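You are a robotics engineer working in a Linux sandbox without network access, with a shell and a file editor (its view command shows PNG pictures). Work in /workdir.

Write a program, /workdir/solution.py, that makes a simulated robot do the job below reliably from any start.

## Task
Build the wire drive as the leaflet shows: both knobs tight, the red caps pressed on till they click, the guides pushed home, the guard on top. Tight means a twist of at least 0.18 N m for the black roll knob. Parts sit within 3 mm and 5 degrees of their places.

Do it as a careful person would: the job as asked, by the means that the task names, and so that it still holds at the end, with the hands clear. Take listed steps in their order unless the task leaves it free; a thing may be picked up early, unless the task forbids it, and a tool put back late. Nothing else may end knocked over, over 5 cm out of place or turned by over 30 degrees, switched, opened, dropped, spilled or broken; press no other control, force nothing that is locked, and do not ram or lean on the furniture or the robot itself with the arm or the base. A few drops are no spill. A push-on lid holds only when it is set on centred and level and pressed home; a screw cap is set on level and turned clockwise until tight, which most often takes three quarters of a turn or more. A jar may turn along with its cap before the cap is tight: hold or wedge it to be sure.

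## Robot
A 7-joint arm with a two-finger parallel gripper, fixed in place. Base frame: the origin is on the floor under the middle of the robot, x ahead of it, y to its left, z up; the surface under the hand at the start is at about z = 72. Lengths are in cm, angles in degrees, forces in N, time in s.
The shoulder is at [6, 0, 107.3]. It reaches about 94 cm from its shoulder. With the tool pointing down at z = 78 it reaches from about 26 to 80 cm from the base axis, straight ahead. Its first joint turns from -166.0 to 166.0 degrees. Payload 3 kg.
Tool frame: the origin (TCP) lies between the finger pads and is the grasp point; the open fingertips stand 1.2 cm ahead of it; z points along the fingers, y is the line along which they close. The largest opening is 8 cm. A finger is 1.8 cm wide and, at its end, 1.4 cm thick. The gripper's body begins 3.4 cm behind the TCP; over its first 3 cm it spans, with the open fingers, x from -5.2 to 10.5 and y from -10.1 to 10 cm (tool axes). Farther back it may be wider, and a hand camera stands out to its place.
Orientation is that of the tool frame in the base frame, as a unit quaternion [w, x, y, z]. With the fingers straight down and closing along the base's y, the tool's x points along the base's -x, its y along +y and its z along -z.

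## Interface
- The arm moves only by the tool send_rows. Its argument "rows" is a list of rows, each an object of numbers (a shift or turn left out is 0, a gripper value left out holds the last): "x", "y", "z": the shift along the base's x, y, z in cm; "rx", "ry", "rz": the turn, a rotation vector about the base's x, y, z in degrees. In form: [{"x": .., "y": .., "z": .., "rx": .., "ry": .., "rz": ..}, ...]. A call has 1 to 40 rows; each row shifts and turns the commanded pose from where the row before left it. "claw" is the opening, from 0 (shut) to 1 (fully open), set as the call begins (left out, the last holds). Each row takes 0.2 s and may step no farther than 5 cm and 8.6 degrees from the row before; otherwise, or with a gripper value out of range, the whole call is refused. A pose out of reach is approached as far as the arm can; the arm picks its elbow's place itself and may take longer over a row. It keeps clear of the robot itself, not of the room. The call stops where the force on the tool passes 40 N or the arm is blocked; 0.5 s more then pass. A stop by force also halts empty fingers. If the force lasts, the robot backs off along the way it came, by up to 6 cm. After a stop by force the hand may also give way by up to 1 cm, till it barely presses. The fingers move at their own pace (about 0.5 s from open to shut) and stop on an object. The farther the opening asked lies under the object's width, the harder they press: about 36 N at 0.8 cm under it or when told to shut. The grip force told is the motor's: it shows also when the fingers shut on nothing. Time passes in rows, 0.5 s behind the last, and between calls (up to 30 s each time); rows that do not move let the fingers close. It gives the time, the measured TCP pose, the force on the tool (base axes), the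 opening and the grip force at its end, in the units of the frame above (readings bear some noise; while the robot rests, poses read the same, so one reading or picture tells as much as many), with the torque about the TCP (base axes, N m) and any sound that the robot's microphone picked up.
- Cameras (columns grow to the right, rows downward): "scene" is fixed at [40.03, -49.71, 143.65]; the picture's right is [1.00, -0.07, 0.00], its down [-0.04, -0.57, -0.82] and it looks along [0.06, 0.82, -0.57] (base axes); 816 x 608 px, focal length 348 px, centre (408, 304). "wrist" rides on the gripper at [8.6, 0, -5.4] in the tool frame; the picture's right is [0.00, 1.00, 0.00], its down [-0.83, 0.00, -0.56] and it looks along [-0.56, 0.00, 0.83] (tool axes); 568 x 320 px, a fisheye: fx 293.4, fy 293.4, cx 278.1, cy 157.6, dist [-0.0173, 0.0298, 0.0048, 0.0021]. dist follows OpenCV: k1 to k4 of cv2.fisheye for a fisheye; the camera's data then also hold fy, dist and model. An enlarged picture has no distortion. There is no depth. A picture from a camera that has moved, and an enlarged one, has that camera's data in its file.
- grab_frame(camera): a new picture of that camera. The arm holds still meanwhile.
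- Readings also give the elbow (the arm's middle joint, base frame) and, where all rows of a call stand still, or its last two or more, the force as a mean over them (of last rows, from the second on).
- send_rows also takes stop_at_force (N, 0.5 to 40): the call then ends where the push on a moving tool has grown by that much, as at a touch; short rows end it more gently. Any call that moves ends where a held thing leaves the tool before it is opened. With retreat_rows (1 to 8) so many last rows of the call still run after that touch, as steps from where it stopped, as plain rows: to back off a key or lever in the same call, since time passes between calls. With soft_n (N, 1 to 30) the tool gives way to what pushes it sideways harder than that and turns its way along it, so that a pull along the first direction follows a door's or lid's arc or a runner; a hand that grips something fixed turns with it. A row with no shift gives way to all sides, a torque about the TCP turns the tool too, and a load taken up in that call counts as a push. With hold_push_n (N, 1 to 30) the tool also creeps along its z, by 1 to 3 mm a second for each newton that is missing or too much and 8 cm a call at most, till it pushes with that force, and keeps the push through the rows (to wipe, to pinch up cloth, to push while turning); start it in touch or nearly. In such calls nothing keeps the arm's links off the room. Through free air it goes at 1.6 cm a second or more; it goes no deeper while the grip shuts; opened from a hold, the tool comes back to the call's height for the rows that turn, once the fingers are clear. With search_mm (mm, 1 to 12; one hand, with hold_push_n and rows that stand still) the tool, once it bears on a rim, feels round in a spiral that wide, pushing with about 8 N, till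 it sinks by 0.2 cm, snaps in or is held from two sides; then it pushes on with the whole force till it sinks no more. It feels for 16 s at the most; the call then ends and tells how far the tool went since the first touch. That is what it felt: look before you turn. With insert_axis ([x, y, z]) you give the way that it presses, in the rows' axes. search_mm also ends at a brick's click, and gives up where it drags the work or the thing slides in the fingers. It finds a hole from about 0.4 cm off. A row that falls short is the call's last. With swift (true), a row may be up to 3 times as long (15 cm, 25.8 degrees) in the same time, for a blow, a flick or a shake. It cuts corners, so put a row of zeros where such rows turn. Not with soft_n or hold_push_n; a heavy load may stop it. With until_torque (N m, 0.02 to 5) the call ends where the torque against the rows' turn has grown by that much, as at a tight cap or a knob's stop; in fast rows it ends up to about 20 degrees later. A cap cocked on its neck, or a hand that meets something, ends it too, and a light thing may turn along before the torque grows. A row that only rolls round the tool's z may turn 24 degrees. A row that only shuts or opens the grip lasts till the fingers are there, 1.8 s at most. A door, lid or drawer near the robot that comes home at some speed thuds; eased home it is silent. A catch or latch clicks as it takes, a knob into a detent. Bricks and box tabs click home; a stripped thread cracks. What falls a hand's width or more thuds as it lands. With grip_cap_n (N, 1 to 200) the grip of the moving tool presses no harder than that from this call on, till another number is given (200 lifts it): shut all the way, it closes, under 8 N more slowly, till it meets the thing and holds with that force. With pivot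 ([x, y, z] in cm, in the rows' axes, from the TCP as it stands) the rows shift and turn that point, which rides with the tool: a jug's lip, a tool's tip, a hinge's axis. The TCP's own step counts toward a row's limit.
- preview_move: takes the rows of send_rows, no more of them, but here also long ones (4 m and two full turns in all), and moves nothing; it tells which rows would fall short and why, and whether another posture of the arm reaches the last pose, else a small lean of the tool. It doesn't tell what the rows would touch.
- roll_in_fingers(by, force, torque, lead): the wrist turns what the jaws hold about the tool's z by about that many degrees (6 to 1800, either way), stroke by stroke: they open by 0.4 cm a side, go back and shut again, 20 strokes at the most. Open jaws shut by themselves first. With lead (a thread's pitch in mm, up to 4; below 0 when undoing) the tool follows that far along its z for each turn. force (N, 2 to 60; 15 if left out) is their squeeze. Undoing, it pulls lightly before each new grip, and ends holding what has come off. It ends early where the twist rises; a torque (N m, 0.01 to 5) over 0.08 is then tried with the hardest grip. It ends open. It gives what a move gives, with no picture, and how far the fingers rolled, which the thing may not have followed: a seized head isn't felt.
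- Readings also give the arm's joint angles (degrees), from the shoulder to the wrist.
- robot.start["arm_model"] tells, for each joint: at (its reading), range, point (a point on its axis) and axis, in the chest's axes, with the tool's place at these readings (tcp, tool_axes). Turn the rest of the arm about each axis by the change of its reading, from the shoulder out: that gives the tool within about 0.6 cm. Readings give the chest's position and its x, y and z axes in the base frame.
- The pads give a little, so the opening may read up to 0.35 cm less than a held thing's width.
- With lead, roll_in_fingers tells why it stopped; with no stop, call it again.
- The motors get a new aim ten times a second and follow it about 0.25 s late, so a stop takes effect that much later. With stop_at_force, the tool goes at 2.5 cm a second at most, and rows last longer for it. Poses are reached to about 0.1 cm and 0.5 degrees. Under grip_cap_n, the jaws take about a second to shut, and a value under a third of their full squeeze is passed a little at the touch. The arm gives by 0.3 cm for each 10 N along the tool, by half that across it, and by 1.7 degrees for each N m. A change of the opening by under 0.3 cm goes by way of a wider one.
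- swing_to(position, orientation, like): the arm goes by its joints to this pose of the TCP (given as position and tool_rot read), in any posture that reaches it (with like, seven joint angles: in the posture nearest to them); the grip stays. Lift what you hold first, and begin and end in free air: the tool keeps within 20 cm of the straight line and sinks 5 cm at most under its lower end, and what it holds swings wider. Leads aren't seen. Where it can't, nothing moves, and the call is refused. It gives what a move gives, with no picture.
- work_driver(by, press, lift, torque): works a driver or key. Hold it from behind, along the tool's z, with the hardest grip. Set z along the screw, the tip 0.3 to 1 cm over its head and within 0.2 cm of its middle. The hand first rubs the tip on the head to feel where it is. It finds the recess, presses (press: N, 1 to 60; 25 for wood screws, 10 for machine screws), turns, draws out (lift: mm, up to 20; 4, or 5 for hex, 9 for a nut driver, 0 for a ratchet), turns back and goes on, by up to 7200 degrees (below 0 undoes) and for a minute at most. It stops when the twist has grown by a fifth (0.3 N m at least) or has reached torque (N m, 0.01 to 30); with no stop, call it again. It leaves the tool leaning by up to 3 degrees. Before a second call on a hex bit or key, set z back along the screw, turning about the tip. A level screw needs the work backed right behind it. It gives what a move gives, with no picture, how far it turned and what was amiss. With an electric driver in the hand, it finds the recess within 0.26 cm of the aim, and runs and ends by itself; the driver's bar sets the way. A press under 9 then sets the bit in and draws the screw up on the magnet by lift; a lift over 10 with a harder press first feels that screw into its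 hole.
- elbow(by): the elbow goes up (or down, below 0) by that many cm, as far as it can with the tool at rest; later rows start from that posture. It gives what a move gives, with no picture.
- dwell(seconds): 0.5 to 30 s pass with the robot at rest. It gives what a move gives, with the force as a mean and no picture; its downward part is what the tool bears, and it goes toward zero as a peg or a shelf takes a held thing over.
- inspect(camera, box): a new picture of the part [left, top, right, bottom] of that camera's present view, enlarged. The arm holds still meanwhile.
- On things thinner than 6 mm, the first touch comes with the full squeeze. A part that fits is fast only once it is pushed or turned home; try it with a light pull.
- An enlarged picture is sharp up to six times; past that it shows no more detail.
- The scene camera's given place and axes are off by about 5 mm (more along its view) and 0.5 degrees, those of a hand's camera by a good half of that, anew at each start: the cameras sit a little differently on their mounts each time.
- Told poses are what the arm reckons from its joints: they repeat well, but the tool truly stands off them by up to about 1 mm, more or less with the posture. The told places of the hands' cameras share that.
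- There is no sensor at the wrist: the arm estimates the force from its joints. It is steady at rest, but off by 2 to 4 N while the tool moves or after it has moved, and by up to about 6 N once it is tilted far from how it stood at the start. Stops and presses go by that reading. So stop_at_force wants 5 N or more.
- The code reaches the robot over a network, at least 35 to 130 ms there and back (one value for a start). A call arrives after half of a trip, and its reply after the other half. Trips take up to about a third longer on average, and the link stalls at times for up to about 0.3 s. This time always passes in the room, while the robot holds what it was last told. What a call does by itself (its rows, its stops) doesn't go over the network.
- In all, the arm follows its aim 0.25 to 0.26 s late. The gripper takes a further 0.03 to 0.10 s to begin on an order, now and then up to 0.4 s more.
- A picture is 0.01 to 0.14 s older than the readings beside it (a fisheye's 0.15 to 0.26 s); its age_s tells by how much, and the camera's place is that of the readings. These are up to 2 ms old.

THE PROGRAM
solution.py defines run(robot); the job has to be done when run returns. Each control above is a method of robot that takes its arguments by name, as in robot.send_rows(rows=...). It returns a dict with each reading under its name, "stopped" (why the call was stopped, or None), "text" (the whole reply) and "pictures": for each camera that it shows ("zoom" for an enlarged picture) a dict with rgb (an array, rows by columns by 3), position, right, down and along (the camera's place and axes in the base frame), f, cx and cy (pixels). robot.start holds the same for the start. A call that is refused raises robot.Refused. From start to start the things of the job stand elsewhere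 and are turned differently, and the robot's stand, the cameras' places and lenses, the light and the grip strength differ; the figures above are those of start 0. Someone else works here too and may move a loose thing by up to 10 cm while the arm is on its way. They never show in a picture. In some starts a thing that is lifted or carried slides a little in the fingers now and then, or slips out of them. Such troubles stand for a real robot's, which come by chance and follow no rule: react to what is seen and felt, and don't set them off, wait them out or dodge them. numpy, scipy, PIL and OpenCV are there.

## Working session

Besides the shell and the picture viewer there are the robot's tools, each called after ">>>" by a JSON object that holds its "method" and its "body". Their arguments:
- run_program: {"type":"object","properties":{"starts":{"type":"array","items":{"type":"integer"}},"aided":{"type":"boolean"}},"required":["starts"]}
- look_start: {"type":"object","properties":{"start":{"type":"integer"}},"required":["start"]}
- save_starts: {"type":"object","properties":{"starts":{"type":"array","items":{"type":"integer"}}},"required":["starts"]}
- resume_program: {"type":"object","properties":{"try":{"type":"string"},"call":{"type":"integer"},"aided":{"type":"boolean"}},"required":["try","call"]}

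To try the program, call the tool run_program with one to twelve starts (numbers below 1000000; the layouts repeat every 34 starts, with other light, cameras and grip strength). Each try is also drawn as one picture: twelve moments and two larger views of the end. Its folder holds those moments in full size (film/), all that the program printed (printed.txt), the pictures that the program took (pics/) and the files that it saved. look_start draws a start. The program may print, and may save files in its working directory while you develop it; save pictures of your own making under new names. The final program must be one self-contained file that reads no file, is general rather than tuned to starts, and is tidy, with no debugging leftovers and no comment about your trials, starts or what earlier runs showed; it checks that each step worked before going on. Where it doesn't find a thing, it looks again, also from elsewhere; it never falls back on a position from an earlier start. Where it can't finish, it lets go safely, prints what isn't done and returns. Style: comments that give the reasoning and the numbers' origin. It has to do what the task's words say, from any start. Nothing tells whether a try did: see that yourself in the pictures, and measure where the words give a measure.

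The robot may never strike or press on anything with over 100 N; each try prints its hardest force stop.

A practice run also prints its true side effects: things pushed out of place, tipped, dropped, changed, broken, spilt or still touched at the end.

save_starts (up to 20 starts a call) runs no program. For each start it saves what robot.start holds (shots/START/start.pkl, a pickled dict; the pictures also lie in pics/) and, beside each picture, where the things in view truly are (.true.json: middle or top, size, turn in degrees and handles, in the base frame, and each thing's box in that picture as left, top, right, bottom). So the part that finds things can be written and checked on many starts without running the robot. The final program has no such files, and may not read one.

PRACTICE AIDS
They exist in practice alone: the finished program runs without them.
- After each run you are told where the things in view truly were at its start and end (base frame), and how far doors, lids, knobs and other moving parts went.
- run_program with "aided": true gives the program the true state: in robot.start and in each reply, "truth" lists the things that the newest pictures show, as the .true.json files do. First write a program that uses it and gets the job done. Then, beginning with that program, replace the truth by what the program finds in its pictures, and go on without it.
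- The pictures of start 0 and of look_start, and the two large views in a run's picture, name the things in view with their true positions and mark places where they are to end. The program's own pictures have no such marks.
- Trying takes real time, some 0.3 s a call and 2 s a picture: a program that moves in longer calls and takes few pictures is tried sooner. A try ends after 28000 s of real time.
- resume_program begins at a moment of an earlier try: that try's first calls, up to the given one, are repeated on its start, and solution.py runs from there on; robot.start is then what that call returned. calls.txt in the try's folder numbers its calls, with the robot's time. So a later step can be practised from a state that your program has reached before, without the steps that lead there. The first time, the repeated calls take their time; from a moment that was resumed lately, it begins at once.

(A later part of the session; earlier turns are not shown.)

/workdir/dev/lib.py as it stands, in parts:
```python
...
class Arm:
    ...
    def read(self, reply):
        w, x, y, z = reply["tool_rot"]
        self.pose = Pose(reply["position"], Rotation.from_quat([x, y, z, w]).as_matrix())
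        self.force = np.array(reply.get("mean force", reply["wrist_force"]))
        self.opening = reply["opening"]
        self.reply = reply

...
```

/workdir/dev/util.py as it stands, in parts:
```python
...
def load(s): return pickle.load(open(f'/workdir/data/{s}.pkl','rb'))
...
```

```bash
cd /workdir && cat src/55_plan.py
```

```text
# ---------------------------------------------------------------------------
# Planning: where the hand fits
# ---------------------------------------------------------------------------

TABLE_TOP = box((-300, 300), (-300, 300), (TABLE - 5, TABLE), 1000)
PICK_PLAY, RELEASE_PLAY = 0.9, 0.35      # how much wider than the part the jaws open
LOOK_HEIGHT = 5.0                        # of the last look above a grasp
MOST_LEAN = 53                           # beyond this the palm meets the table
PAD_MIDDLE = 0.38                        # along the tool's z
DETOUR = 30                              # a cost above that of any direct way


class Bench:
    """What is known to be on the table."""

    def __init__(self):
        self.table = None       # a frame along the table, half-way between the boards
        self.housing = None
        self.boards = Solid()
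        self.leaflet = Solid()
        self.clutter = Solid()
        self.loose = []         # parts as last seen; some may turn out to be none
        self.done = []          # seats that hold their parts

    @property
    def fitted(self):
        return union(seat.kind.shape.solid.placed(self.housing * seat.pose) for seat in self.done)

    @property
    def fixed(self):
        return self.boards + HOUSING.solid.placed(self.housing) + self.fitted + self.leaflet

    def wanted(self, kind):
        return sum(seat.kind is kind and seat not in self.done for seat in SEATS)

    def likeliest(self, kind):
        return sorted((part for part in self.loose if part.kind is kind), key=lambda part: -part.score)

    def obstacles(self, but=None):
        """All that the hand has to keep off. Of the part that it is about to take, that is only the guard's plate."""
        parts = [part for kind in LOOSE_KINDS + [GUARD] for i, part in enumerate(self.likeliest(kind))
                 if part is not but and (i < self.wanted(kind) or part.score > 0.7)]
        spared = Solid(but.solid.pieces[:1]) if but and but.kind is GUARD else Solid()
        return self.fixed + self.clutter + union(part.solid for part in parts) + spared


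class Relief:
    """The heights of the things on the table, as maps in which their outlines have grown by several margins.
    What clears such a map also has a free way straight up."""
    CELL = 0.1
    MARGINS = 0.1, 0.2, 0.3, 0.6, 1.2

    def __init__(self, solid):
        self.corner = solid.wire[:, :2].min(0) - 2
        heights = np.full(self.cells(solid.wire.max(0) + 2), TABLE, np.float32)
        for planes, wire in solid.pieces:
            cells = self.cells(wire)
            low, high = cells.min(0), cells.max(0) + 1
            covered = np.zeros(high - low, np.uint8)
            cv2.fillConvexPoly(covered, cv2.convexHull((cells - low)[:, ::-1].astype(np.int32)), 1)
            cells = np.argwhere(covered) + low
            roofs = planes[planes[:, 2] > 0.1]
            tops = -((self.corner + self.CELL * cells) @ roofs[:, :2].T + roofs[:, 3]) / roofs[:, 2]
            heights[tuple(cells.T)] = np.maximum(heights[tuple(cells.T)], tops.min(1))
        self.maps = {margin: cv2.dilate(heights, disc(round(margin / self.CELL))) for margin in self.MARGINS}
        self.size = np.array(heights.shape)

    def cells(self, points):
        return ((points[..., :2] - self.corner) / self.CELL + 0.5).astype(int)

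    def headroom(self, points, *margins):
        """For each margin, the least height above the things of each set of points."""
        cells = np.clip(self.cells(points), 0, self.size - 1)
        index = cells[..., 0] * self.size[1] + cells[..., 1]
        return np.array([(points[..., 2] - self.maps[margin].take(index)).min(-1) for margin in margins])


@dataclass(eq=False)
class Hold:
    """A part in the fingers: its pose in the tool frame and its width there."""
    kind: Kind
    pose: Pose
    width: float

    @property
    def solid(self):
        return self.kind.shape.solid.placed(self.pose)

    @property
    def key(self):
        """Alike for holds that differ only by a spin that doesn't change the part."""
        spin = heading(self.pose.R[1]) % self.kind.period if self.kind.period >= 60 else 0
        return (*np.round(self.pose.p, 1), *np.round(self.pose.axis * 20), round(spin / 5), self.width)


@dataclass(eq=False)
class Plan:
    """A pose for the tool, and the hold with which it takes or lets go there."""
    cost: float
    tool: Pose = None
    hold: Hold = None

    def __lt__(self, other):
        return self.cost < other.cost

    def __bool__(self):
        return bool(np.isfinite(self.cost))

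    @property
    def part(self):
        return self.tool * self.hold.pose


class Planner:
    """Chooses poses of the hand that are within reach and clear of the things around.
    Its methods rate whole arrays of poses; an infinite cost rules a pose out."""

    def __init__(self, arm, obstacles):
        self.arm, self.obstacles, self.relief = arm, obstacles + TABLE_TOP, Relief(obstacles)

    def effort(self, poses, *shifts):
        """A small cost for leaning and for turning the wrist towards its limits. The arm has to
        reach each pose with its wrist clear, and also the pose moved by each of the shifts."""
        ok, wrist, roll = self.arm.joints.solve(poses)
        for shift in shifts:
            ok &= self.arm.joints.solve(poses.shifted(shift))[0]
        lean, cant = angle_between(poses.axis, -EZ), abs(poses.R[:, 2, 1])
        ok &= (lean < MOST_LEAN) & (cant < 0.4)
        if ok.any():
            ok[ok] = self.obstacles.distance(wrist[ok]) > 8
        return np.where(ok, lean_cost(lean) + 8 * cant + abs(roll) / 450 + np.maximum(0, abs(roll) - 130) / 10, np.inf)

    def crowding(self, poses, costs, opening, lifts=np.zeros(1)):
        """Adds a cost for coming near things, with a column for each of the lifts."""
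        costs, fit = np.add.outer(costs, 0 * lifts), np.isfinite(costs)
        room = np.vstack([self.relief.headroom(poses[fit](finger_skin(opening)), 0.1, 0.2, 0.3, 0.6),
                          self.relief.headroom(poses[fit](PALM_SKIN), 0.3, 0.6, 1.2)])
        needs = np.array([0.12, 0.1, 0.1, 0.1, 0.2, 0.3, 0.8])[:, None, None]
        prices = np.array([np.inf, 2.0, 1.0, 0.3, np.inf, 0.8, 0.3])[:, None, None]
        costs[fit] += np.where(room[..., None] + lifts < needs, prices, 0).sum(0)
        return costs

    def hidden(self, points, poses):
        """The share of the points that the camera would not see from each pose."""
        points = points[self.relief.headroom(points[:, None], 0.1)[0] > 0]
        sights = poses(self.arm.lens.eye)[:, None, None] - points[:, None]
        rays = points[:, None] + np.linspace(0.02, 1, 40)[:, None] * sights
        return (self.relief.headroom(rays, 0.1)[0] < 0).sum(1) / max(1, len(points))

    def viewpoint(self, point, distances, yaw, pitches=(0, 15, -15, 30, -30)):
        """A pose from which the camera looks freely at the point, its yaw near the one asked."""
        distance, pitch, aside = grid(distances, pitches, np.arange(-180, 180, 30)).T
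        R = tool_axes(yaw + aside, pitch)
        poses = Pose(point - (R @ self.arm.lens.camera(np.outer(distance, EZ))[..., None])[..., 0], R)
        costs = self.effort(poses) - lean_cost(abs(pitch))
        costs += (distance - distances[0]) / 4 + abs(pitch - pitches[0]) / 15 + abs(aside) / 90
        costs += 12 * self.hidden(point + np.vstack([ring(r, 0.8, 8)[:, :3] for r in (1.0, 2.5)]), poses)
        costs[self.relief.headroom(poses(np.vstack([PALM_SKIN, finger_skin(FULL_OPENING)])), 1.2)[0] < 1.5] = np.inf
        return Plan(costs.min(), poses[costs.argmin()])

    def route(self, goal, load):
        """Corners of a low, free way to the goal: up, across in an arch, and down again."""
        start, joints = self.arm.aim, self.arm.joints
        moving = np.vstack([PALM_SKIN, finger_skin(self.arm.opening), finger_skin(0), load])

        def eased(pose):
            """The pose moved to a distance from the shoulder at which any lean is in reach."""
            radius = joints.radius(pose.p)
            return pose.shifted((pose.p - joints.shoulder) * [1, 1, 0] * (np.clip(radius, 48, 62) / radius - 1))

        middle = eased(self.arm.blend(eased(start), eased(goal), 0.5))
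        options = []
        for via in ([], [middle], [eased(start)], [eased(goal)], [eased(start), middle, eased(goal)]):
            poses = stacked([start] + self.arm.path(start, [*via, goal], 1.5, 3))
            lifts = np.maximum(0, 1.2 - self.relief.headroom(poses(moving), 1.2)[0])
            bends = [0] + [i for i in range(1, len(lifts)) if any(alike(poses[i], pose, 0.01, 0.1) for pose in [*via, goal])]
            corners = sorted(set(arch(lifts) + bends))
            poses = poses.shifted(np.outer(np.interp(np.arange(len(lifts)), arch(lifts), lifts[arch(lifts)]), EZ))
            options.append(((~joints.solve(poses)[0]).sum(), len(options), [poses[i] for i in corners] + [goal]))
            if not options[-1][0]:
                break
        return min(options)[2]

    # Taking and putting

    def grasps(self, part):
        """Ways to take a part, the best first. The jaws always close across its axis."""
        kind = part.kind
        spin, pitch = grid(np.arange(0, 360, {BLOCK: 90, DRIVE_ROLL: 5}.get(kind, 10)), np.arange(-175, 181, 5)).T
        R = tool_axes(spin, pitch)
        hands = Pose(EZ * kind.grip - PAD_MIDDLE * R[..., 2], R)
        widths = np.where((kind is BLOCK) & (spin % 180 > 0), 2 * BLOCK_SPANS[0][1], kind.width)
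        ends = [part.pose, part.pose * Pose(R=about(EX, 180))][:1 + kind.reversible]
        lifts = np.array([0, 0.2, 0.35, 0.5, 0.65, 0.8])        # taking it with the pads' ends leaves more room
        plans = []
        for pose in (end for end in ends if not kind.reversible or end.axis[2] > -0.3):
            tools = pose * hands
            costs = self.effort(tools, EZ * LOOK_HEIGHT, EZ * 2 * LOOK_HEIGHT)
            fit = np.isfinite(costs)
            costs[fit] += 3 * self.hidden(pose(0.7 * kind.outline[::6]) + EZ * 0.6, tools[fit].shifted(EZ * LOOK_HEIGHT))
            for width in set(widths):
                table = self.crowding(tools, np.where(widths == width, costs, np.inf), width + PICK_PLAY, lifts)
                table[PAD_MIDDLE - np.outer(tools.axis[:, 2], lifts) > 1.05] = np.inf
                for i, j in np.argwhere(np.isfinite(table)):
                    tool = tools[i].shifted(EZ * lifts[j])
                    plans.append(Plan(table[i, j] + 2.5 * lifts[j] ** 2, tool, Hold(kind, tool.inverse() * pose, width)))
        return sorted(plans)

    def pick(self, part, seat, housing):
        """The grasp from which the part goes best into its seat. Failing that, one from which it can
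        be put down upright, or on its side, to be taken anew; each such step down costs a DETOUR."""
        grasps = self.grasps(part)
        for rank, tilt in enumerate([None, *part.kind.rests]):
            best, known = Plan(np.inf), {}
            for grasp in grasps:
                if grasp.cost > best.cost - 0.3:
                    break
                hold, key = grasp.hold, grasp.hold.key
                if key not in known:
                    known[key] = self.leans(hold, tilt)[0].min() if rank else self.seating(hold, seat, housing).cost
                best = min(best, Plan(grasp.cost + known[key], grasp.tool, hold))
            if best:
                return Plan(best.cost + DETOUR * rank, best.tool, best.hold)
        return Plan(np.inf)

    def seating(self, hold, seat, housing):
        """The best pose of the hand for letting go of the part in its seat."""
        kind, goal = hold.kind, housing * seat.pose
        # A knob has to sit on the wrist's own axis to be screwed on; the others may be a little askew.
        if kind not in (*GUIDES, GUARD) and angle_between(hold.pose.axis, -EZ) > (4 if kind is KNOB else 26):
            return Plan(np.inf)
        tools = spun(goal, np.arange(0, 360, kind.period if kind.period >= 60 else 2.5)) * hold.pose.inverse()
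        entry = (seat.run + 0.5) * goal.axis
        drops = np.linspace(0, seat.drop, 7)
        costs = self.effort(tools, entry, entry + EZ * LOOK_HEIGHT)
        costs = self.crowding(tools, costs, hold.width + RELEASE_PLAY, drops) + 2 * drops
        i, j = np.unravel_index(costs.argmin(), costs.shape)
        return Plan(costs[i, j], tools[i].shifted(EZ * drops[j]), hold)

    def leans(self, hold, tilt):
        """Costs and poses of the hand that put the part on a bare table at the origin, to settle at that tilt."""
        tools = Pose(np.zeros((35, 3)), tool_axes(0, np.arange(-51, 52, 3)))
        lowest = [tools(points)[..., 2].min(1) for points in (hold.solid.wire, finger_skin(0), PALM.wire)]
        height = np.max([0.08 - lowest[0], 0.15 - lowest[1], 0.3 - lowest[2]], 0)
        fall = height + lowest[0]
        off = abs(angle_between((tools * hold.pose).axis, EZ) - tilt) / hold.kind.steady
        costs = 4 * off ** 2 + 6 * fall + lean_cost(angle_between(tools.axis, -EZ))
        return np.where((off <= 1) & (fall < 0.4), costs, np.inf), tools.shifted(np.outer(height, EZ) - tools(hold.pose.p) * [1, 1, 0])

    def clearings(self, table):
        """Flat, free spots on the table and the boards, the roomiest first."""
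        spots = table(grid(np.arange(-30, 30.1, 1.5), np.arange(-12, 15.1, 1.5), [0]))
        spots[:, 2] -= self.relief.headroom(spots[:, None], 0.1)[0]

        def rises(radius, margin):
            return -self.relief.headroom((spots[:, None] + ring(radius, 0, 24)[:, :3])[:, :, None], margin)[0]

        flat = (spots[:, 2] < BOARD_TOP + 0.1) & (abs(np.hstack([rises(r, 0.3) for r in (0.7, 1.4, 2.1)])).max(1) < 0.05)
        crowded = sum(np.clip(rises(radius, 1.2).max(1) / radius, 0, 1) for radius in (2.4, 4, 6, 9))
        costs = crowded + abs(self.arm.joints.radius(spots) - 56) / 16
        chosen = []
        for spot in spots[flat][np.argsort(costs[flat])]:
            if all(np.linalg.norm(spot - other) > 4 for other in chosen):
                chosen.append(spot)
        return np.array(chosen[:12]).reshape(-1, 3)

    def restings(self, hold, tilt, table):
        """Plans for putting the part down at that tilt, the best first; one for each spot and quarter turn."""
        costs, tools = self.leans(hold, tilt)
        lean, spots = tools[costs.argmin()], self.clearings(table)
        if not np.isfinite(costs.min()) or not len(spots):
            return []
        spot, yaw = grid(np.arange(len(spots)), np.arange(0, 360, 15)).T
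        tools = level(spots[spot], yaw) * lean
        costs = self.effort(tools, EZ * LOOK_HEIGHT, EZ * 2 * LOOK_HEIGHT) + 0.15 * spot
        costs = self.crowding(tools, costs, hold.width + 2 * PICK_PLAY).reshape(-1, 6)
        best = [Plan(row.min(), tools[6 * i + row.argmin()], hold) for i, row in enumerate(costs)]
        return sorted(filter(None, best))


def lean_cost(angle):
    return angle / 50 + (angle / 45) ** 2


def arch(heights):
    """The indices at which a string stretched over the heights rests on them."""
    corners = [0]
    while corners[-1] < len(heights) - 1:
        rest = heights[corners[-1] + 1:] - heights[corners[-1]]
        slopes = rest / np.arange(1, len(rest) + 1)
        corners.append(len(heights) - 1 - int(np.argmax(slopes[::-1] > slopes.max() - 0.02)))
    return corners
```

```bash
cd /workdir && cat src/70_build.py dev/x1.py dev/aid.py dev/e5.py dev/build.sh dev/ed.py
```

```text
# ---------------------------------------------------------------------------
# Building
# ---------------------------------------------------------------------------

class Builder:
    def __init__(self, robot):
        self.arm = Arm(robot)
        self.bench = Bench()
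        self.white = None
        self.hold = None

    def planner(self, but=None):
        return Planner(self.arm, self.bench.obstacles(but))

    def travel(self, planner, goal, **options):
        load = self.hold.solid.wire if self.hold else np.zeros((0, 3))
        self.arm.move(*planner.route(goal, load), settle=1, **options)
        return alike(self.arm.pose, goal, 0.6, 3)

    def approach(self, goal, force=8, step=0.5):
        """A slow move that ends at a touch. Gives how far it is from the goal."""
        self.arm.move(goal, step=step, stop_at_force=force)
        return np.linalg.norm(goal.p - self.arm.pose.p)

    # Looking

    def finder(self, view):
        return Finder(view, self.white, TABLE_TOP + self.bench.fixed, self.arm.hand)

    def look_at(self, part):
        """The part as a picture from here shows it, if it is still about there."""
        view = self.arm.picture(part.pose.p, 4.0)
        found = self.finder(view).parts([part.kind.colour], lambda point: np.linalg.norm((point - part.pose.p)[:2]) < 4.5)
        found = [other for other in found if other.kind is part.kind]
        return min(found, key=lambda other: np.linalg.norm(other.pose.p - part.pose.p), default=None)

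    def measure_housing(self, view, spread=0.3):
        screens = self.arm.hand + self.bench.fitted + (self.hold.solid.placed(self.arm.pose) if self.hold else Solid())
        ticks = np.arange(-1.5 * spread, 1.5 * spread + 0.01, 0.08)
        shifts = grid(ticks, ticks, np.arange(-0.24, 0.25, 0.08))
        pose = self.bench.housing
        pose = pose.shifted(shifts[rate_shifts(HOUSING, pose, view, shifts, 0.05, screens).argmax()])
        pose, agreement = fit(HOUSING, pose, [view], [0.2, 0.2, 0.2, 0.15, 0.15, 0.5], [0.15, 0.1, 0.06, 0.04, 0.04], screens)
        if agreement > 0.45:
            self.bench.housing = pose
        return agreement

    def measure_hold(self, view):
        """Finds how the part really sits between the pads, which leave it free along x and z and about y."""
        hold, view, screens = self.hold, view.within(self.arm.pose), fingers(self.arm.opening)
        kind, ticks = hold.kind, np.arange(-0.8, 0.81, 0.08)
        shifts = grid(ticks, [0], ticks)
        guesses = []
        for tilt in (0, -8, 8, -16, 16):
            pose = Pose(hold.pose.p, turn(EY * tilt) @ hold.pose.R)
            rating = rate_shifts(kind.shape, pose, view, shifts, 0.05, screens) - 0.04 * np.linalg.norm(shifts, axis=1)
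            guesses.append((rating.max(), pose.shifted(shifts[rating.argmax()])))
        starts = [hold.pose] + [pose for _, pose in sorted(guesses, key=lambda guess: -guess[0])[:2]]
        spins = (0, 15, 30) if kind is KNOB else (0,)
        fits = [fit(kind.shape, spun(start, spin), [view], [0.2, 0.05, 0.2, 3, 5, 5], [0.15, 0.1, 0.06, 0.04, 0.03], screens)
                for start in starts for spin in spins]
        pose, agreement = max(fits, key=lambda found: found[1])
        if agreement > 0.4:
            hold.pose = matched(hold.pose, pose, kind)
        return agreement

    # Taking

    def take(self, planner, part, grasp):
        arm, hold = self.arm, grasp.hold
        above = grasp.tool.shifted(EZ * LOOK_HEIGHT)
        self.travel(planner, above, claw=(hold.width + PICK_PLAY) / FULL_OPENING)
        seen = self.look_at(part)
        if seen is None:
            return False
        now = matched(grasp.part, seen.pose, part.kind)
        pose = now * hold.pose.inverse()
        arm.move(pose.shifted(EZ * (LOOK_HEIGHT - 1.2)))
        if self.approach(pose) > 0.3:
            arm.move(above)
            return False
        hold.pose = arm.pose.inverse() * now
        hold.pose.p[1] = -(hold.pose.R @ (EZ * part.kind.grip))[1]
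        width = arm.set_opening(0)
        if abs(width - hold.width) > 0.4:
            arm.set_opening(hold.width + PICK_PLAY)
            arm.move(above)
            return False
        self.hold = hold
        self.bench.loose.remove(part)
        arm.move(arm.aim.shifted(EZ * 2), step=1.0)
        arm.move(above, settle=1)
        self.measure_hold(arm.picture(arm.pose(hold.pose.p), 3.0))
        return True

    def put_down(self, planner, seat):
        """Sets the held part down where, and the way up, it can best be taken anew."""
        arm, hold, best = self.arm, self.hold, Plan(np.inf)
        for rank, tilt in enumerate(hold.kind.rests):
            for plan in planner.restings(hold, tilt, self.bench.table)[:16]:
                if best.cost > DETOUR * rank + 10:
                    next_time = planner.pick(settled(plan, tilt), seat, self.bench.housing)
                    best = min(best, Plan(plan.cost + next_time.cost, plan.tool, hold))
            if best:
                break
        else:
            return False
        above = best.tool.shifted(EZ * LOOK_HEIGHT)
        self.travel(planner, above)
        arm.move(best.tool.shifted(EZ * 1.5))
        self.approach(best.tool, step=0.3)
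        arm.set_opening(hold.width + RELEASE_PLAY)
        arm.set_opening(hold.width + 2 * PICK_PLAY)
        self.hold = None
        self.bench.loose.append(settled(best, tilt))
        arm.move(above, step=2)
        return True

    # Fitting

    def line_up(self, place, gap, radius):
        """Measures housing and part in one picture. Gives the tool pose that has the part at its place in the housing."""
        view = self.arm.picture(self.arm.pose(self.hold.pose.p) - gap / 2 * (self.bench.housing * place).axis, radius)
        self.measure_hold(view)
        self.measure_housing(view)
        return self.bench.housing * place * self.hold.pose.inverse()

    def install(self, planner, seat, plan):
        arm = self.arm
        place = self.bench.housing.inverse() * plan.part
        out = plan.part.axis * (seat.run + 0.4)
        self.travel(planner, plan.tool.shifted(out + EZ * LOOK_HEIGHT))
        tool = self.line_up(place, 6, 9)
        arm.move(tool.shifted(out + EZ * 1.5))
        arm.move(tool.shifted(out), step=0.75, settle=1)
        tool = self.line_up(place, 2, 5.5)
        return self.insert(seat, tool, self.bench.housing * place)


def settled(plan, tilt):
    """The part as it will lie once it is let go."""
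    kind, pose = plan.hold.kind, plan.part
    axis = {0: EZ, 90: unit(pose.axis * [1, 1, 0]), 180: -EZ}[tilt]
    rest = Pose(pose.p, shortest_turn(pose.axis, axis) @ pose.R)
    was, now = (at(kind.shape.solid.wire)[:, 2].min() for at in (pose, rest))
    return Part(kind, rest.shifted(EZ * (was - now - 0.1)))


def matched(old, new, kind):
    """The new pose of a part, with its end and spin as near the old ones as its symmetry allows."""
    axis = new.axis * (np.sign(new.axis @ old.axis) if kind.reversible else 1)
    pose = Pose(new.p, shortest_turn(old.axis, axis) @ old.R)
    return spun(pose, wrap(heading(new.R[:, 0] @ pose.R), kind.period)) if kind.period >= 60 else pose
def insert(self,seat,tool,goal):
    arm=self.arm; kind=seat.kind; ax=goal.axis; tip=self.hold.pose([0,0,-kind.half_height]); S=self.bench.housing*seat.pose; drop=S.local(goal.p)[2]
    def depth(): return (S.local(arm.pose(tip))+[0,0,kind.half_height]).round(3)
    def felt(): arm.call('dwell',arm.aim,seconds=.5); return arm.force.round(1)
    for k,off in enumerate([(0,0),(.06,0),(-.06,0),(0,.06),(0,-.06),(.12,0),(-.12,0),(0,.12),(0,-.12)]):
        T=tool.shifted(S.R@[*off,0]); rim=T.shifted(ax*(seat.rim-drop+.2))
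        arm.move(rim,step=.5,stop_at_force=10); log('  at rim',depth())
        for _ in range(4):
            miss=rim(tip)-arm.pose(tip); miss-=ax*(miss@ax)
            if np.linalg.norm(miss)<.025: break
            arm.move(arm.aim.shifted(miss)); log('  trim',depth())
        go=(tool(tip)-arm.pose(tip))@ax
        self.approach(arm.aim.shifted(ax*(go-(0 if drop>.05 else .15))),force=8,step=.2); log('  try',k,depth(),'drop',round(drop,2))
        if depth()[2]<seat.rim-.35 or kind is KNOB: break
        arm.move(arm.aim.shifted(ax*.4))
    if kind is KNOB:
        for i in range(4):
            arm.call('roll_in_fingers',by=1080,force=15,torque=.3,lead=1.0); log(arm.reply['text'].split('chest axes')[1]); log('  screwed',depth())
            if arm.reply['stopped']: break
    if kind is CAP or kind in GUIDES:
        for i in range(12):
            arm.move(arm.aim.shifted(-ax*.1),settle=2); log('  press',depth(),round(arm.force@ax,1))
            if arm.force@ax>28 or 'click' in arm.reply['text']: break
        v=arm.picture(goal.p,5.5); self.measure_hold(v); self.measure_housing(v); arm.move(arm.aim.shifted(ax*.03*max(0,arm.force@ax)))
    arm.set_opening(self.hold.width+RELEASE_PLAY); self.hold=None
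    arm.move(arm.aim.shifted(EZ*2),step=1.); arm.move(arm.aim.shifted(EZ*4),settle=1)
    v=arm.picture(goal.p,5.5 if kind is not GUARD else 10); self.measure_housing(v); G=self.bench.housing*seat.pose
    P,a=max((fit(kind.shape,spun(G,s),[v],[.1,.1,.3,2,2,5],[.2,.15,.1,.05,.04],arm.hand+self.bench.fixed) for s in ((0,15,30) if kind is KNOB else (0,))),key=lambda f:f[1]); mark(v,kind.shape,P,arm.hand,(255,0,255)); log('  seated',round(a,2),ps(G.inverse()*P))
    self.bench.done.append(seat); return True
Builder.insert=insert
def run(robot):
    b=Builder(robot); LOG.append(b); arm=b.arm
    try:
        log('calib',arm.calibrate(),arm.lens.eye)
        T=list(robot.start['truth']); truth_bench(b,T)
        H=b.bench.housing; pl=b.planner(); b.travel(pl,pl.viewpoint(H.p,[36],arm.joints.bearing(H.p),(20,0)).tool); v=arm.picture(H.p,24)
        T+=[t for t in arm.reply['truth'] if not any(t['name']==u['name'] and t['centre']==u['centre'] for u in T)]; b.bench=Bench(); truth_bench(b,T); log([t['name'] for t in T])
        b.measure_housing(v); px=v.rgb.reshape(-1,3).astype(float); sat=1-px.min(1)/px.max(1).clip(1); b.white=np.median(px[(sat<.3)&(px.mean(1)>np.percentile(px.mean(1),50))],0)
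        for seat in SEATS[:NSEATS]:
            for attempt in range(4):
                part=b.bench.likeliest(seat.kind)[0]; log('===',seat.kind.name,part.pose.p); pl=b.planner(part)
                b.travel(pl,pl.viewpoint(part.pose.p,[19,23,28],arm.joints.bearing(part.pose.p)).tool,claw=1.); seen=b.look_at(part)
                if seen: part.pose=seen.pose
                t=time.process_time(); g=pl.pick(part,seat,b.bench.housing)
                log('  plan',round(g.cost,2),g.tool.p,'yaw',round(tool_yaw(g.tool.R)),g.hold.pose.p,'askew',round(angle_between(g.hold.pose.axis,-EZ)),round(time.process_time()-t,1),'s')
                if b.take(pl,part,g):
                    plan=pl.seating(b.hold,seat,b.bench.housing); 
                    if not plan: log('  put down',b.put_down(pl,seat),b.bench.loose[-1].pose.p); continue
                    log('  seating',round(plan.cost,2),'yaw',round(wrap(tool_yaw(plan.tool.R)-b.bench.housing.yaw)))
                    if b.install(pl,seat,plan): break
    finally: dump_pics()
NSEATS=14


# ---- development only ----
import pickle,time
np.set_printoptions(suppress=True,precision=3,linewidth=170)
LOG=[]
def log(*a): print(f"[{LOG[0].arm.reply.get('t',0):6.1f}]",*a,flush=True)
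def ps(P): return f"{P.p.round(3)} {turn_vector(P.R).round(1)}"
PICS=[]
_pic=Arm.picture
def _picture(self,point,radius):
    v=_pic(self,point,radius); b=LOG[0]; v.n=len(PICS); PICS.append(v); v.marks=[]; v.opening=self.opening; v.tool=self.pose; return v
Arm.picture=_picture
def dump_pics():
    for v in PICS:
        im=(255*(v.rgb/255.)**.75).astype(np.uint8).copy()
        for px,col in v.marks:
            for u in px: cv2.circle(im,tuple((u*16).astype(int).tolist()),12,col,-1,cv2.LINE_AA,4)
        cv2.imwrite(f'm{v.n:03d}.jpg',im[...,::-1])
    pickle.dump([dict(rgb=v.rgb,f=v.f,c=v.centre,cam=(v.camera.p,v.camera.R),tool=(v.tool.p,v.tool.R),opening=v.opening,note=getattr(v,'note',{})) for v in PICS],open('views.pkl','wb'))
def mark(v,shape,pose,screens,col): v.marks.append((v.pixels(pose(shape.visible_edges(v,pose,screens)[:,:3])),col))
def note(v,**k): v.note={**getattr(v,'note',{}),**k}
def wrap_method(cls,name,after):
    old=getattr(cls,name)
    def new(self,*a,**k):
        t=time.process_time(); r=old(self,*a,**k); after(self,r,time.process_time()-t,*a,**k); return r
    setattr(cls,name,new)
def _mh(b,r,dt,view,*a,**k):
    H=b.bench.housing; log(f'  housing #{view.n} a={r:.2f}',ps(H)); mark(view,HOUSING,H,b.arm.hand+b.bench.fitted+(b.hold.solid.placed(b.arm.pose) if b.hold else Solid()),(0,255,0)); note(view,housing=(H.p,H.R),done=len(b.bench.done))
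wrap_method(Builder,'measure_housing',_mh)
def _mo(b,r,dt,view,*a,**k):
    h=b.hold
    if h is None: return
    log(f'  hold #{view.n} a={r:.2f} open {b.arm.opening}',h.pose.p.round(3),'axis',h.pose.axis.round(3),'spin',round(heading(h.pose.R[:,0]),1)); mark(view,h.kind.shape,b.arm.pose*h.pose,b.arm.hand,(255,0,255)); note(view,hold=(h.kind.name,h.pose.p,h.pose.R))
wrap_method(Builder,'measure_hold',_mo)
_look=Builder.look_at
def _look2(b,part):
    return part if part.kind is GUARD else _look(b,part)
Builder.look_at=_look2
def _fp(f,r,dt,*a,**k):
    log(f"  found #{getattr(f.view,'n','?')} {dt:.1f}s",[(p.kind.name.split()[0][:3]+p.kind.name.split()[-1],round(float(p.score),2),p.pose.p.round(2).tolist(),round(angle_between(p.pose.axis,EZ))) for p in r[:8]])
    for p in r: mark(f.view,p.kind.shape,p.pose,Solid(),(0,255,255))
wrap_method(Finder,'parts',_fp)
def _call(a,r,dt,control,aim=None,**k):
    n=len(k.pop('rows',[])); extra=[l for l in r['text'].split('\n') if any(w in l.lower() for w in('sound','click','crack','thud','stop','rolled','felt','sank','went','short'))]
    if r['stopped'] or extra or VERBOSE: log(f'   {control} n={n}',k,'->',a.pose.p.round(3),'err',None if aim is None else (a.pose.p-aim.p).round(3),'F',a.force.round(1),'M',r['moment'],'op',a.opening,'|',[e[:110] for e in extra] or r['stopped'])
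wrap_method(Arm,'call',_call)
VERBOSE=False
def truth_bench(b,T):
    B=b.bench
    for t in T:
        c=np.array(t['centre'],float)
        if 'housing' in t['name']: B.housing=level([*c[:2],PLATE_TOP],t['yaw'])*Pose([0,-2.85,0])
        elif t['name']=='roll board': B.boards+=ROLL_BOARD.solid.placed(level([*c[:2],BOARD_TOP],t['yaw']))
        elif t['name']=='guard board': B.boards+=GUARD_BOARD.solid.placed(level([*c[:2],BOARD_TOP],t['yaw']))
        elif 'leaflet' in t['name']: B.leaflet=convex(np.vstack([grid((-21,21),(-9.7,9.7),[0]),grid((-21,21),(4,9.7),[26.5])]),2).placed(level([*c[:2],TABLE],t['yaw']))
        if t['name']=='amber guard': B.table=level([*c[:2],TABLE],round(t['yaw']/45)*45)*Pose([-22,-7,0])
        for k in LOOSE_KINDS+[GUARD]:
            if k.name==t['name']: B.loose.append(Part(k,Pose(c,turn(EZ*t['yaw'])@turn(EX*t['tilt'])),1.))
from scipy.spatial.transform import Rotation
import numpy as np
def run(robot):
    def yaw(r):
        w,x,y,z=r['tool_rot']; R=Rotation.from_quat([x,y,z,w]).as_matrix(); return round(np.degrees(np.arctan2(R[1,1],R[0,1]))-90,1)
    def show(tag,r): print(tag,r['t'],r['position'],'yaw',yaw(r),'q7',r['joint angles'][6],'F',r.get('mean force',r['wrist_force']),'M',r['moment'],r['opening'],(r['stopped'] or '')[:160],[l for l in r['text'].split('\n') if 'sound' in l or 'heard' in l],flush=True); return r
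    r=robot.start; show('start',r); total=0
    for stroke in range(14):
        step=20 if total<1700 else 8
        n=min(40,int((112-r['joint angles'][6])/step)); y0=yaw(r)
        r=show('turn',robot.send_rows(rows=[{'rz':-step,'z':-.1*step/360}]*n,until_torque=.12)); total+=(y0-yaw(r))%360; print('total',total)
        if r['stopped']:
            for i in range(24):
                if r['joint angles'][6]>114: break
                r=show('  fine',robot.send_rows(rows=[{'rz':-1.5},{},{}]))
                if abs(r['moment'][2])>.42: break
            if abs(r['moment'][2])>.3: break
        r=robot.send_rows(rows=[{}],claw=3.0/8)
        n=int((r['joint angles'][6]+190)/23)
        r=robot.send_rows(rows=[{'z':.4 if stroke==0 else 0}]+[{'rz':23}]*n)
        r=show('shut',robot.send_rows(rows=[{}],claw=0))
    r=show('open',robot.send_rows(rows=[{}],claw=3.0/8))
    r=show('up',robot.send_rows(rows=[{'z':2}]*3)); robot.inspect(camera='wrist',box=[150,20,400,270])
#!/bin/bash
cd /workdir; cat src/*.py "$@" > solution.py; cat src/*.py > dev/lib.py; python3 -c "import ast;ast.parse(open('solution.py').read())"
def sub(f,a,b):
    f='/workdir/'+f; s=open(f).read(); assert s.count(a)==1,(f,s.count(a),a); open(f,'w').write(s.replace(a,b))
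def cut(f,a,z,b):
    """replace from a up to (not including) z"""
    f='/workdir/'+f; s=open(f).read(); i=s.index(a); j=s.index(z,i+1) if z else len(s); open(f,'w').write(s[:i]+b+s[j:])
```

View /workdir/start0/pics/000_scene.png

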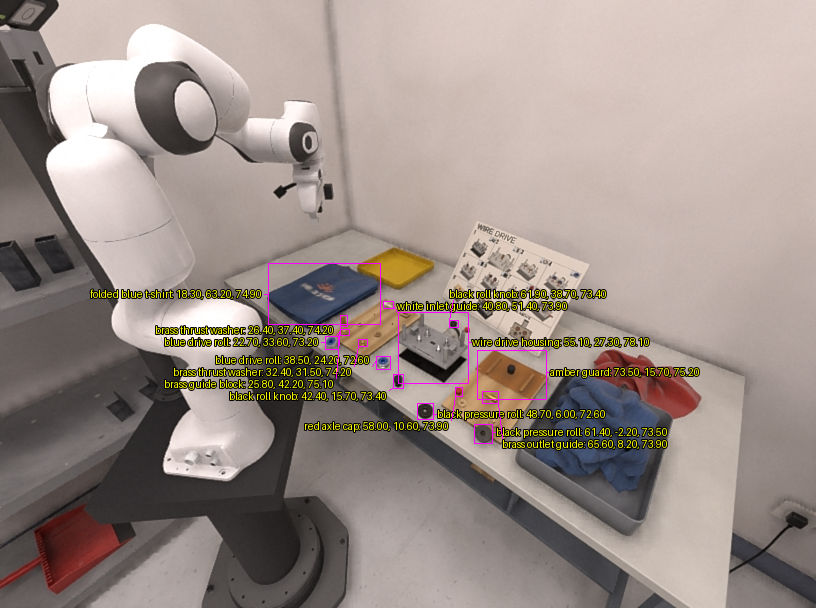

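```bash
cd /workdir && ls runs runs/012_start30 | head -60; tail -5 runs/014_start30/printed.txt | cut -c1-220; sed -n 150,160p runs/012_start30/calls.txt | cut -c1-200
```

```text
runs:
002_start1
004_start6
005_start2
006_start2
007_start2
008_start36
008_start37
008_start42
008_start44
008_start46
008_start52
009_start30
010_start30
011_start30
012_start30
013_start30
014_start30

runs/012_start30:
calls.txt
film
film.png
m000.jpg
m001.jpg
m002.jpg
m003.jpg
m004.jpg
m005.jpg
m006.jpg
m007.jpg
m008.jpg
m009.jpg
m010.jpg
m011.jpg
m012.jpg
m013.jpg
m014.jpg
m015.jpg
m016.jpg
m017.jpg
m018.jpg
m019.jpg
m020.jpg
m021.jpg
m022.jpg
m023.jpg
m024.jpg
m025.jpg
m026.jpg
m027.jpg
m028.jpg
m029.jpg
m030.jpg
m031.jpg
m032.jpg
m033.jpg
m034.jpg
m035.jpg
m036.jpg
  fine 451.0 [49.3, 40.8, 82.2] yaw -158.0 q7 -138.2 F [1.45, 1.05, 0.35] M [0.03, 0.2, 0.14] 2.48  []
  fine 452.1 [49.28, 40.79, 82.21] yaw -159.3 q7 -137.0 F [3.34, 0.72, 0.72] M [0.06, 0.18, 0.15] 2.48  []
shut 455.5 [49.24, 40.78, 82.2] yaw -113.4 q7 -177.4 F [-1.62, 3.65, -0.71] M [-0.3, 0.05, -0.01] 2.48  []
open 456.5 [49.23, 40.78, 82.19] yaw -113.4 q7 -177.4 F [-0.85, 3.49, -0.77] M [-0.42, 0.02, -0.03] 2.98  []
up 457.7 [49.27, 40.73, 88.2] yaw -113.4 q7 -180.9 F [0.9, 2.3, -0.4] M [-0.23, 0.07, -0.02] 2.98  []
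150 171.2 s inspect
151 173.2 s send_rows
152 173.3 s inspect
153 174.2 s send_rows
154 175.6 s send_rows
155 175.7 s inspect
156 176.7 s send_rows
157 178.4 s send_rows
158 243.3 s roll_in_fingers
159 244.3 s send_rows
160 245.3 s send_rows
```

```bash
cd /workdir && python3 - <<'E'
import re,pickle
L=open('runs/014_start30/printed.txt').read().split('\n')
out=[]
for l in L:
    m=re.search(r'^\s*(\w+) ([\d.]+) \[(.*?)\] yaw (\S+) q7 (\S+) F \[(.*?)\] M \[(.*?)\] (\S+) (.*)',l)
    if m: out.append(f"{m[1][:2]}:{m[5]}:{m[7].split(',')[2].strip()}"+('!' if len(m[9])>6 else ''))
    elif l.startswith('total'): out.append('T'+l[6:10]+'\n')
print(' '.join(out))
s=pickle.load(open('shots/30/start.pkl','rb')); print(s['arm_model']['range'], s.keys())
E
grep -n -m3 -i "stop" runs/014_start30/printed.txt | cut -c1-300; grep -m2 "grown\|torque" runs/014_start30/printed.txt | cut -c100-400
```

```text
st:-68.0:0.07! tu:93.2:0.12 T180.
 sh:-154.0:-0.11 tu:79.4:-0.02 T441.
 sh:-147.7:-0.09 tu:67.9:-0.17 T680.
 sh:-158.5:-0.1 tu:74.5:0.03 T941.
 sh:-152.8:-0.09 tu:79.8:-0.1 T1201
 sh:-146.3:-0.02 tu:68.0:-0.1 T1442
 sh:-157.2:-0.05 tu:74.6:0.01 T1702
 sh:-150.4:-0.1 tu:77.8:-0.09 T1959
 sh:-147.9:-0.07 tu:21.4:-0.03! T2148
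 fi:22.5:0.03 fi:23.9:0.06 fi:25.4:0.02 fi:26.9:0.03 fi:28.1:0.06 fi:29.5:0.01 fi:30.9:0.02 fi:32.2:0.02 fi:33.2:-0.01 fi:34.5:0.04 fi:36.0:0.07 fi:37.4:0.02 fi:38.7:0.11 fi:40.0:0.08 fi:41.2:0.11 fi:42.4:0.01 fi:43.8:0.09 fi:45.1:0.03 fi:46.4:0.09 fi:47.6:0.09 fi:48.7:0.11 fi:50.1:0.14 fi:51.7:0.1 fi:52.8:0.08 sh:-151.4:0.18 tu:-148.6:-0.15! T2151
 fi:-148.0:0.12 fi:-146.6:0.19 fi:-145.1:0.1 fi:-143.7:0.21 fi:-142.6:0.28 fi:-141.1:0.03 fi:-139.8:0.12 fi:-138.4:0.14 fi:-137.1:0.14 fi:-135.6:0.13 fi:-134.3:0.27 fi:-133.3:0.2 fi:-132.1:0.12 fi:-130.6:0.2 fi:-129.3:0.09 fi:-127.8:0.18 fi:-126.5:0.15 fi:-125.1:0.07 fi:-123.4:0.09 fi:-122.2:0.0 fi:-121.0:0.02 fi:-119.6:0.11 fi:-118.3:0.07 fi:-117.1:0.1 sh:-177.6:0.08 tu:-176.8:-0.13! T2151
 fi:-176.2:0.2 fi:-174.4:0.23 fi:-173.7:0.22 fi:-171.8:0.16 fi:-170.6:0.12 fi:-169.1:0.04 fi:-168.0:0.18 fi:-166.8:0.13 fi:-165.4:0.21 fi:-163.9:0.08 fi:-162.5:0.05 fi:-161.2:-0.02 fi:-160.0:0.05 fi:-158.5:0.04 fi:-157.3:0.11 fi:-155.8:0.11 fi:-154.7:0.13 fi:-153.3:0.26 fi:-152.2:0.22 fi:-150.7:0.14 fi:-149.1:0.11 fi:-148.1:0.09 fi:-146.6:0.17 fi:-145.4:0.2 sh:-165.1:0.02 tu:-163.1:-0.2! T2153
 fi:-162.0:0.05 fi:-160.7:0.16 fi:-159.2:0.08 fi:-158.2:0.06 fi:-157.0:0.16 fi:-155.8:0.21 fi:-154.1:0.12 fi:-153.1:0.29 fi:-151.5:0.24 fi:-150.4:0.3 fi:-148.8:0.16 fi:-147.4:0.24 fi:-146.2:0.04 fi:-145.0:0.21 fi:-143.3:0.05 fi:-142.2:0.03 fi:-140.6:0.01 fi:-139.4:0.06 fi:-137.9:0.11 fi:-136.9:0.05 fi:-135.6:0.15 fi:-134.4:0.26 fi:-132.8:0.1 fi:-131.7:0.3 sh:-172.2:0.11 tu:-170.4:-0.03! T2155
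 fi:-169.4:0.25 fi:-168.1:0.16 fi:-166.7:0.13 fi:-165.5:0.12 fi:-163.9:0.24 fi:-162.7:0.21 fi:-161.3:0.05 fi:-159.9:0.11 fi:-158.4:0.19 fi:-157.2:0.2 fi:-155.7:0.16 fi:-154.9:0.21 fi:-153.5:0.21 fi:-152.1:0.3 fi:-150.7:0.24 fi:-149.5:0.32 fi:-148.2:0.41 fi:-146.7:0.2 fi:-145.0:0.32 fi:-143.7:0.27 fi:-142.6:0.16 fi:-141.4:0.17 fi:-140.0:0.17 fi:-138.6:0.24 sh:-179.4:0.09 tu:-168.5:-0.15! T2167
 fi:-167.8:0.26 fi:-166.3:0.23 fi:-165.1:0.24 fi:-163.4:0.16 fi:-162.1:0.16 fi:-160.9:0.21 fi:-159.7:0.12 fi:-158.2:0.25 fi:-157.0:0.21 fi:-155.5:0.09 fi:-154.2:0.24 fi:-152.6:0.19 fi:-151.4:0.26 fi:-150.3:0.28 fi:-148.8:0.26 fi:-147.6:0.26 fi:-146.2:0.23 fi:-145.2:0.35 fi:-143.8:0.33 fi:-142.2:0.34 fi:-141.0:0.29 fi:-139.4:0.22 fi:-138.2:0.14 fi:-137.0:0.15 sh:-177.4:-0.01 op:-177.4:-0.03 up:-180.9:-0.02
[[-164.0, 164.0], [-99.0, 99.0], [-164.0, 164.0], [6.0, 174.0], [-164.0, 164.0], [-33.0, 179.0], [-209.0, 119.0]] dict_keys(['stopped', 'text', 't', 'position', 'tool_rot', 'wrist_force', 'moment', 'opening', 'finger_force', 'joint angles', 'elbow', 'chest position', 'chest axes', 'pictures', 'arm_model'])
1:start 178.4 [49.24, 40.8, 82.77] yaw -241.9 q7 -68.0 F [-0.7, 2.2, 3.2] M [-0.21, -0.05, 0.07] 2.47 stopped in row 6: the force on the tool changed by as much as was asked; the commanded pose now lies on the row's line, as far along as the tool got []
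26:turn 258.6 [49.18, 40.73, 82.24] yaw 20.0 q7 21.4 F [0.0, 0.7, 0.4] M [-0.15, 0.14, -0.03] 2.47 stopped in row 25: the torque grew by the amount asked; the commanded pose is now the measured one []
53:turn 292.8 [49.23, 40.74, 82.26] yaw -148.8 q7 -148.6 F [1.3, 3.5, -0.5] M [-0.11, 0.32, -0.15] 2.48 stopped in row 2: the torque grew by the amount asked; the commanded pose is now the measured one []
pped in row 25: the torque grew by the amount asked; the commanded pose is now the measured one []
8 stopped in row 2: the torque grew by the amount asked; the commanded pose is now the measured one []
```

```bash
cd /workdir && cat > dev/e6.py <<'E'
from scipy.spatial.transform import Rotation
import numpy as np
def run(robot):
    r=robot.start; total=0; q=lambda r:r['joint angles'][6]
    for stroke in range(16):
        q0=q(r)
        if total<1650:
            n=int((100-q(r))/22); r=robot.send_rows(rows=[{'rz':-22,'z':-.1*22/360}]*n); total+=q(r)-q0
            print('fast',round(total),r['position'],r['moment'][2],flush=True)
        else:
            M=[]; done=False
            while q(r)<100:
                q0=q(r); r=robot.send_rows(rows=[{'rz':-7,'z':-.1*7/360*(total<2160)}]); total+=q(r)-q0; M.append(r['moment'][2])
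                extra=[l for l in r['text'].split('\n') if any(w in l.lower() for w in('sound','crack','heard','click'))]
                if extra: print(total,extra,[k for k in r if k not in robot.start]); done=True
                if len(M)%6==0:
                    print(round(total),'q7',q(r),'mean',round(np.mean(M[-6:]),3),M[-6:],'F',r['wrist_force'],r['position'],r['opening'],flush=True)
                    if np.mean(M[-6:])>.6 or total>3100: done=True
                if done: break
            robot.inspect(camera='wrist',box=[100,20,450,300])
            if done: break
        r=robot.send_rows(rows=[{}],claw=3.0/8)
        n=int(np.ceil((q(r)+195)/23.5)); a=(q(r)+195)/n
        dz=82.78-r['position'][2]
        r=robot.send_rows(rows=[{'rz':a,'z':dz/n}]*n)
        r=robot.send_rows(rows=[{}],claw=0)
    r=robot.send_rows(rows=[{}],claw=3.0/8)
    r=robot.send_rows(rows=[{'z':2}]*3); robot.inspect(camera='wrist',box=[150,20,400,270])
E
cp dev/e6.py solution.py
```

```text
(no output)
```

>>> {"method": "resume_program", "body": {"try": "012_start30", "call": 157}}

```text
start 30: the program ran to its end; ended at 436 s after 266 calls; force stops 0; side effects: none; picture: runs/015_start30/film.png
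truly, at the start (base frame, cm): wire drive housing middle [55.0, 42.3, 78.1], turned -42.0 degrees; brass thrust washer middle [26.7, 51.8, 74.2], turned -45.0 degrees; blue drive roll middle [19.9, 50.1, 72.6], turned -134.0 degrees; black pressure roll middle [57.8, 8.7, 72.6], turned -141.0 degrees; brass thrust washer middle [32.7, 45.8, 74.2], turned -45.0 degrees; blue drive roll middle [44.8, 23.8, 72.6], turned -7.0 degrees; black pressure roll middle [42.9, 34.6, 72.6], turned 160.0 degrees; white inlet guide middle [41.2, 65.7, 73.9], turned 45.0 degrees; brass outlet guide middle [63.8, 20.8, 73.9], turned -136.0 degrees; brass guide block middle [26.7, 44.3, 73.9], turned -63.0 degrees; amber guard middle [71.8, 28.3, 75.2], turned -46.0 degrees; black roll knob middle [42.6, 73.7, 73.4], turned -176.0 degrees; red axle cap middle [69.7, 44.7, 72.7], turned 69.0 degrees; black roll knob middle [40.7, 28.1, 73.4], turned 3.0 degrees; red axle cap middle [60.1, 25.6, 73.9], turned -129.0 degrees; roll board middle [36.8, 55.9, 73.3], turned -45.0 degrees
truly, at the end (base frame, cm): wire drive housing middle [55.0, 42.2, 78.1], turned -42.0 degrees; blue drive roll middle [49.2, 40.8, 79.2], turned 18.0 degrees; black pressure roll middle [57.8, 8.7, 72.6], turned -141.0 degrees; blue drive roll middle [54.3, 36.3, 79.2], turned 78.0 degrees; black pressure roll middle [42.9, 34.6, 72.6], turned 160.0 degrees; brass outlet guide middle [63.8, 20.8, 73.9], turned -136.0 degrees; brass guide block middle [53.1, 40.0, 79.1], turned -42.0 degrees; amber guard middle [71.8, 28.3, 75.2], turned -46.0 degrees; black roll knob middle [32.2, 51.6, 74.6], turned 169.0 degrees; red axle cap middle [69.7, 44.7, 72.7], turned 69.0 degrees; black roll knob middle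 [49.2, 40.8, 81.2], turned -2.0 degrees; red axle cap middle [60.1, 25.6, 73.9], turned -129.0 degrees; roll board middle [36.8, 55.9, 73.3], turned -45.0 degrees; guard board middle [66.7, 23.4, 73.1], turned -46.0 degrees; wire drive leaflet middle [73.0, 63.3, 85.3], turned -39.0 degrees
1.8, 2.5, 0.6] [49.22, 40.78, 82.79] 2.46
2284 q7 61.5 mean 0.185 [0.22, 0.05, 0.15, 0.27, 0.12, 0.3] F [1.9, 2.8, -0.2] [49.22, 40.79, 82.81] 2.44
2321 q7 98.6 mean 0.16 [0.28, 0.19, 0.15, 0.22, 0.05, 0.07] F [-1.2, 2.5, 0.5] [49.25, 40.74, 82.84] 2.46
2365 q7 -125.1 mean 0.157 [-0.01, 0.2, 0.13, 0.22, 0.29, 0.11] F [-1.3, 1.9, 1.8] [49.26, 40.77, 82.82] 2.46
2402 q7 -88.3 mean 0.148 [0.11, 0.23, 0.02, 0.14, 0.26, 0.13] F [-1.5, 2.4, 0.0] [49.22, 40.77, 82.81] 2.47
2440 q7 -50.5 mean 0.172 [0.06, 0.28, 0.25, 0.18, 0.09, 0.17] F [-0.5, 1.8, 1.1] [49.25, 40.75, 82.8] 2.44
2478 q7 -12.0 mean 0.162 [0.03, 0.06, 0.24, 0.18, 0.11, 0.35] F [1.2, 3.7, -0.9] [49.23, 40.77, 82.79] 2.46
2515 q7 25.0 mean 0.078 [0.08, 0.08, 0.24, 0.02, -0.04, 0.09] F [-0.8, 0.8, 1.4] [49.21, 40.77, 82.79] 2.46
2553 q7 62.8 mean 0.168 [0.19, 0.15, 0.1, 0.27, 0.17, 0.13] F [-0.4, -1.1, 1.0] [49.24, 40.79, 82.81] 2.46
2590 q7 99.9 mean 0.168 [0.24, 0.17, 0.11, 0.19, 0.24, 0.06] F [-2.1, 2.5, -1.0] [49.24, 40.79, 82.82] 2.44
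2633 q7 -126.2 mean 0.092 [0.14, 0.11, 0.06, 0.01, 0.1, 0.13] F [-0.4, 4.0, 0.7] [49.22, 40.77, 82.74] 2.47
2671 q7 -88.7 mean 0.165 [0.06, 0.23, 0.23, 0.14, 0.19, 0.14] F [1.7, 3.1, 0.0] [49.26, 40.78, 82.74] 2.44
2708 q7 -51.5 mean 0.147 [0.17, 0.07, 0.2, 0.17, -0.04, 0.31] F [0.3, 2.4, 1.0] [49.24, 40.75, 82.75] 2.46
2746 q7 -13.1 mean 0.12 [0.12, 0.06, 0.18, 0.07, 0.18, 0.11] F [1.0, 1.9, -0.3] [49.22, 40.72, 82.75] 2.46
2784 q7 24.8 mean 0.195 [0.28, 0.08, 0.11, 0.26, 0.23, 0.21] F [1.5, 1.5, -1.0] [49.25, 40.77, 82.74] 2.46
2821 q7 62.1 mean 0.175 [0.29, 0.06, 0.08, 0.2, 0.26, 0.16] F [-0.4, 0.8, 0.2] [49.25, 40.77, 82.75] 2.44
2858 q7 98.4 mean 0.213 [0.23, 0.29, 0.15, 0.16, 0.25, 0.2] F [-2.3, 2.0, 1.1] [49.27, 40.74, 82.76] 2.47
2902 q7 -125.2 mean 0.228 [0.18, 0.27, 0.14, 0.2, 0.28, 0.3] F [-2.2, 1.9, 1.9] [49.23, 40.76, 82.81] 2.46
2939 q7 -88.2 mean 0.222 [0.2, 0.23, 0.29, 0.16, 0.15, 0.3] F [-0.3, 4.3, 0.6] [49.2, 40.82, 82.81] 2.46
2977 q7 -50.3 mean 0.175 [0.2, 0.03, 0.22, 0.07, 0.18, 0.35] F [0.5, 1.3, -0.3] [49.25, 40.73, 82.78] 2.46
3015 q7 -11.9 mean 0.12 [0.2, 0.17, 0.08, 0.15, 0.04, 0.08] F [0.5, 2.2, 1.3] [49.22, 40.73, 82.78] 2.46
3052 q7 25.1 mean 0.17 [0.16, 0.18, 0.04, 0.32, 0.17, 0.15] F [-2.1, 0.7, 1.1] [49.24, 40.77, 82.78] 2.46
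3090 q7 62.8 mean 0.153 [0.18, 0.17, 0.14, 0.09, 0.26, 0.08] F [-2.8, 1.8, 1.3] [49.24, 40.8, 82.8] 2.47
3127 q7 99.8 mean 0.225 [0.25, 0.31, 0.18, 0.16, 0.24, 0.21] F [-1.0, 2.1, -1.1] [49.28, 40.73, 82.85] 2.47
```

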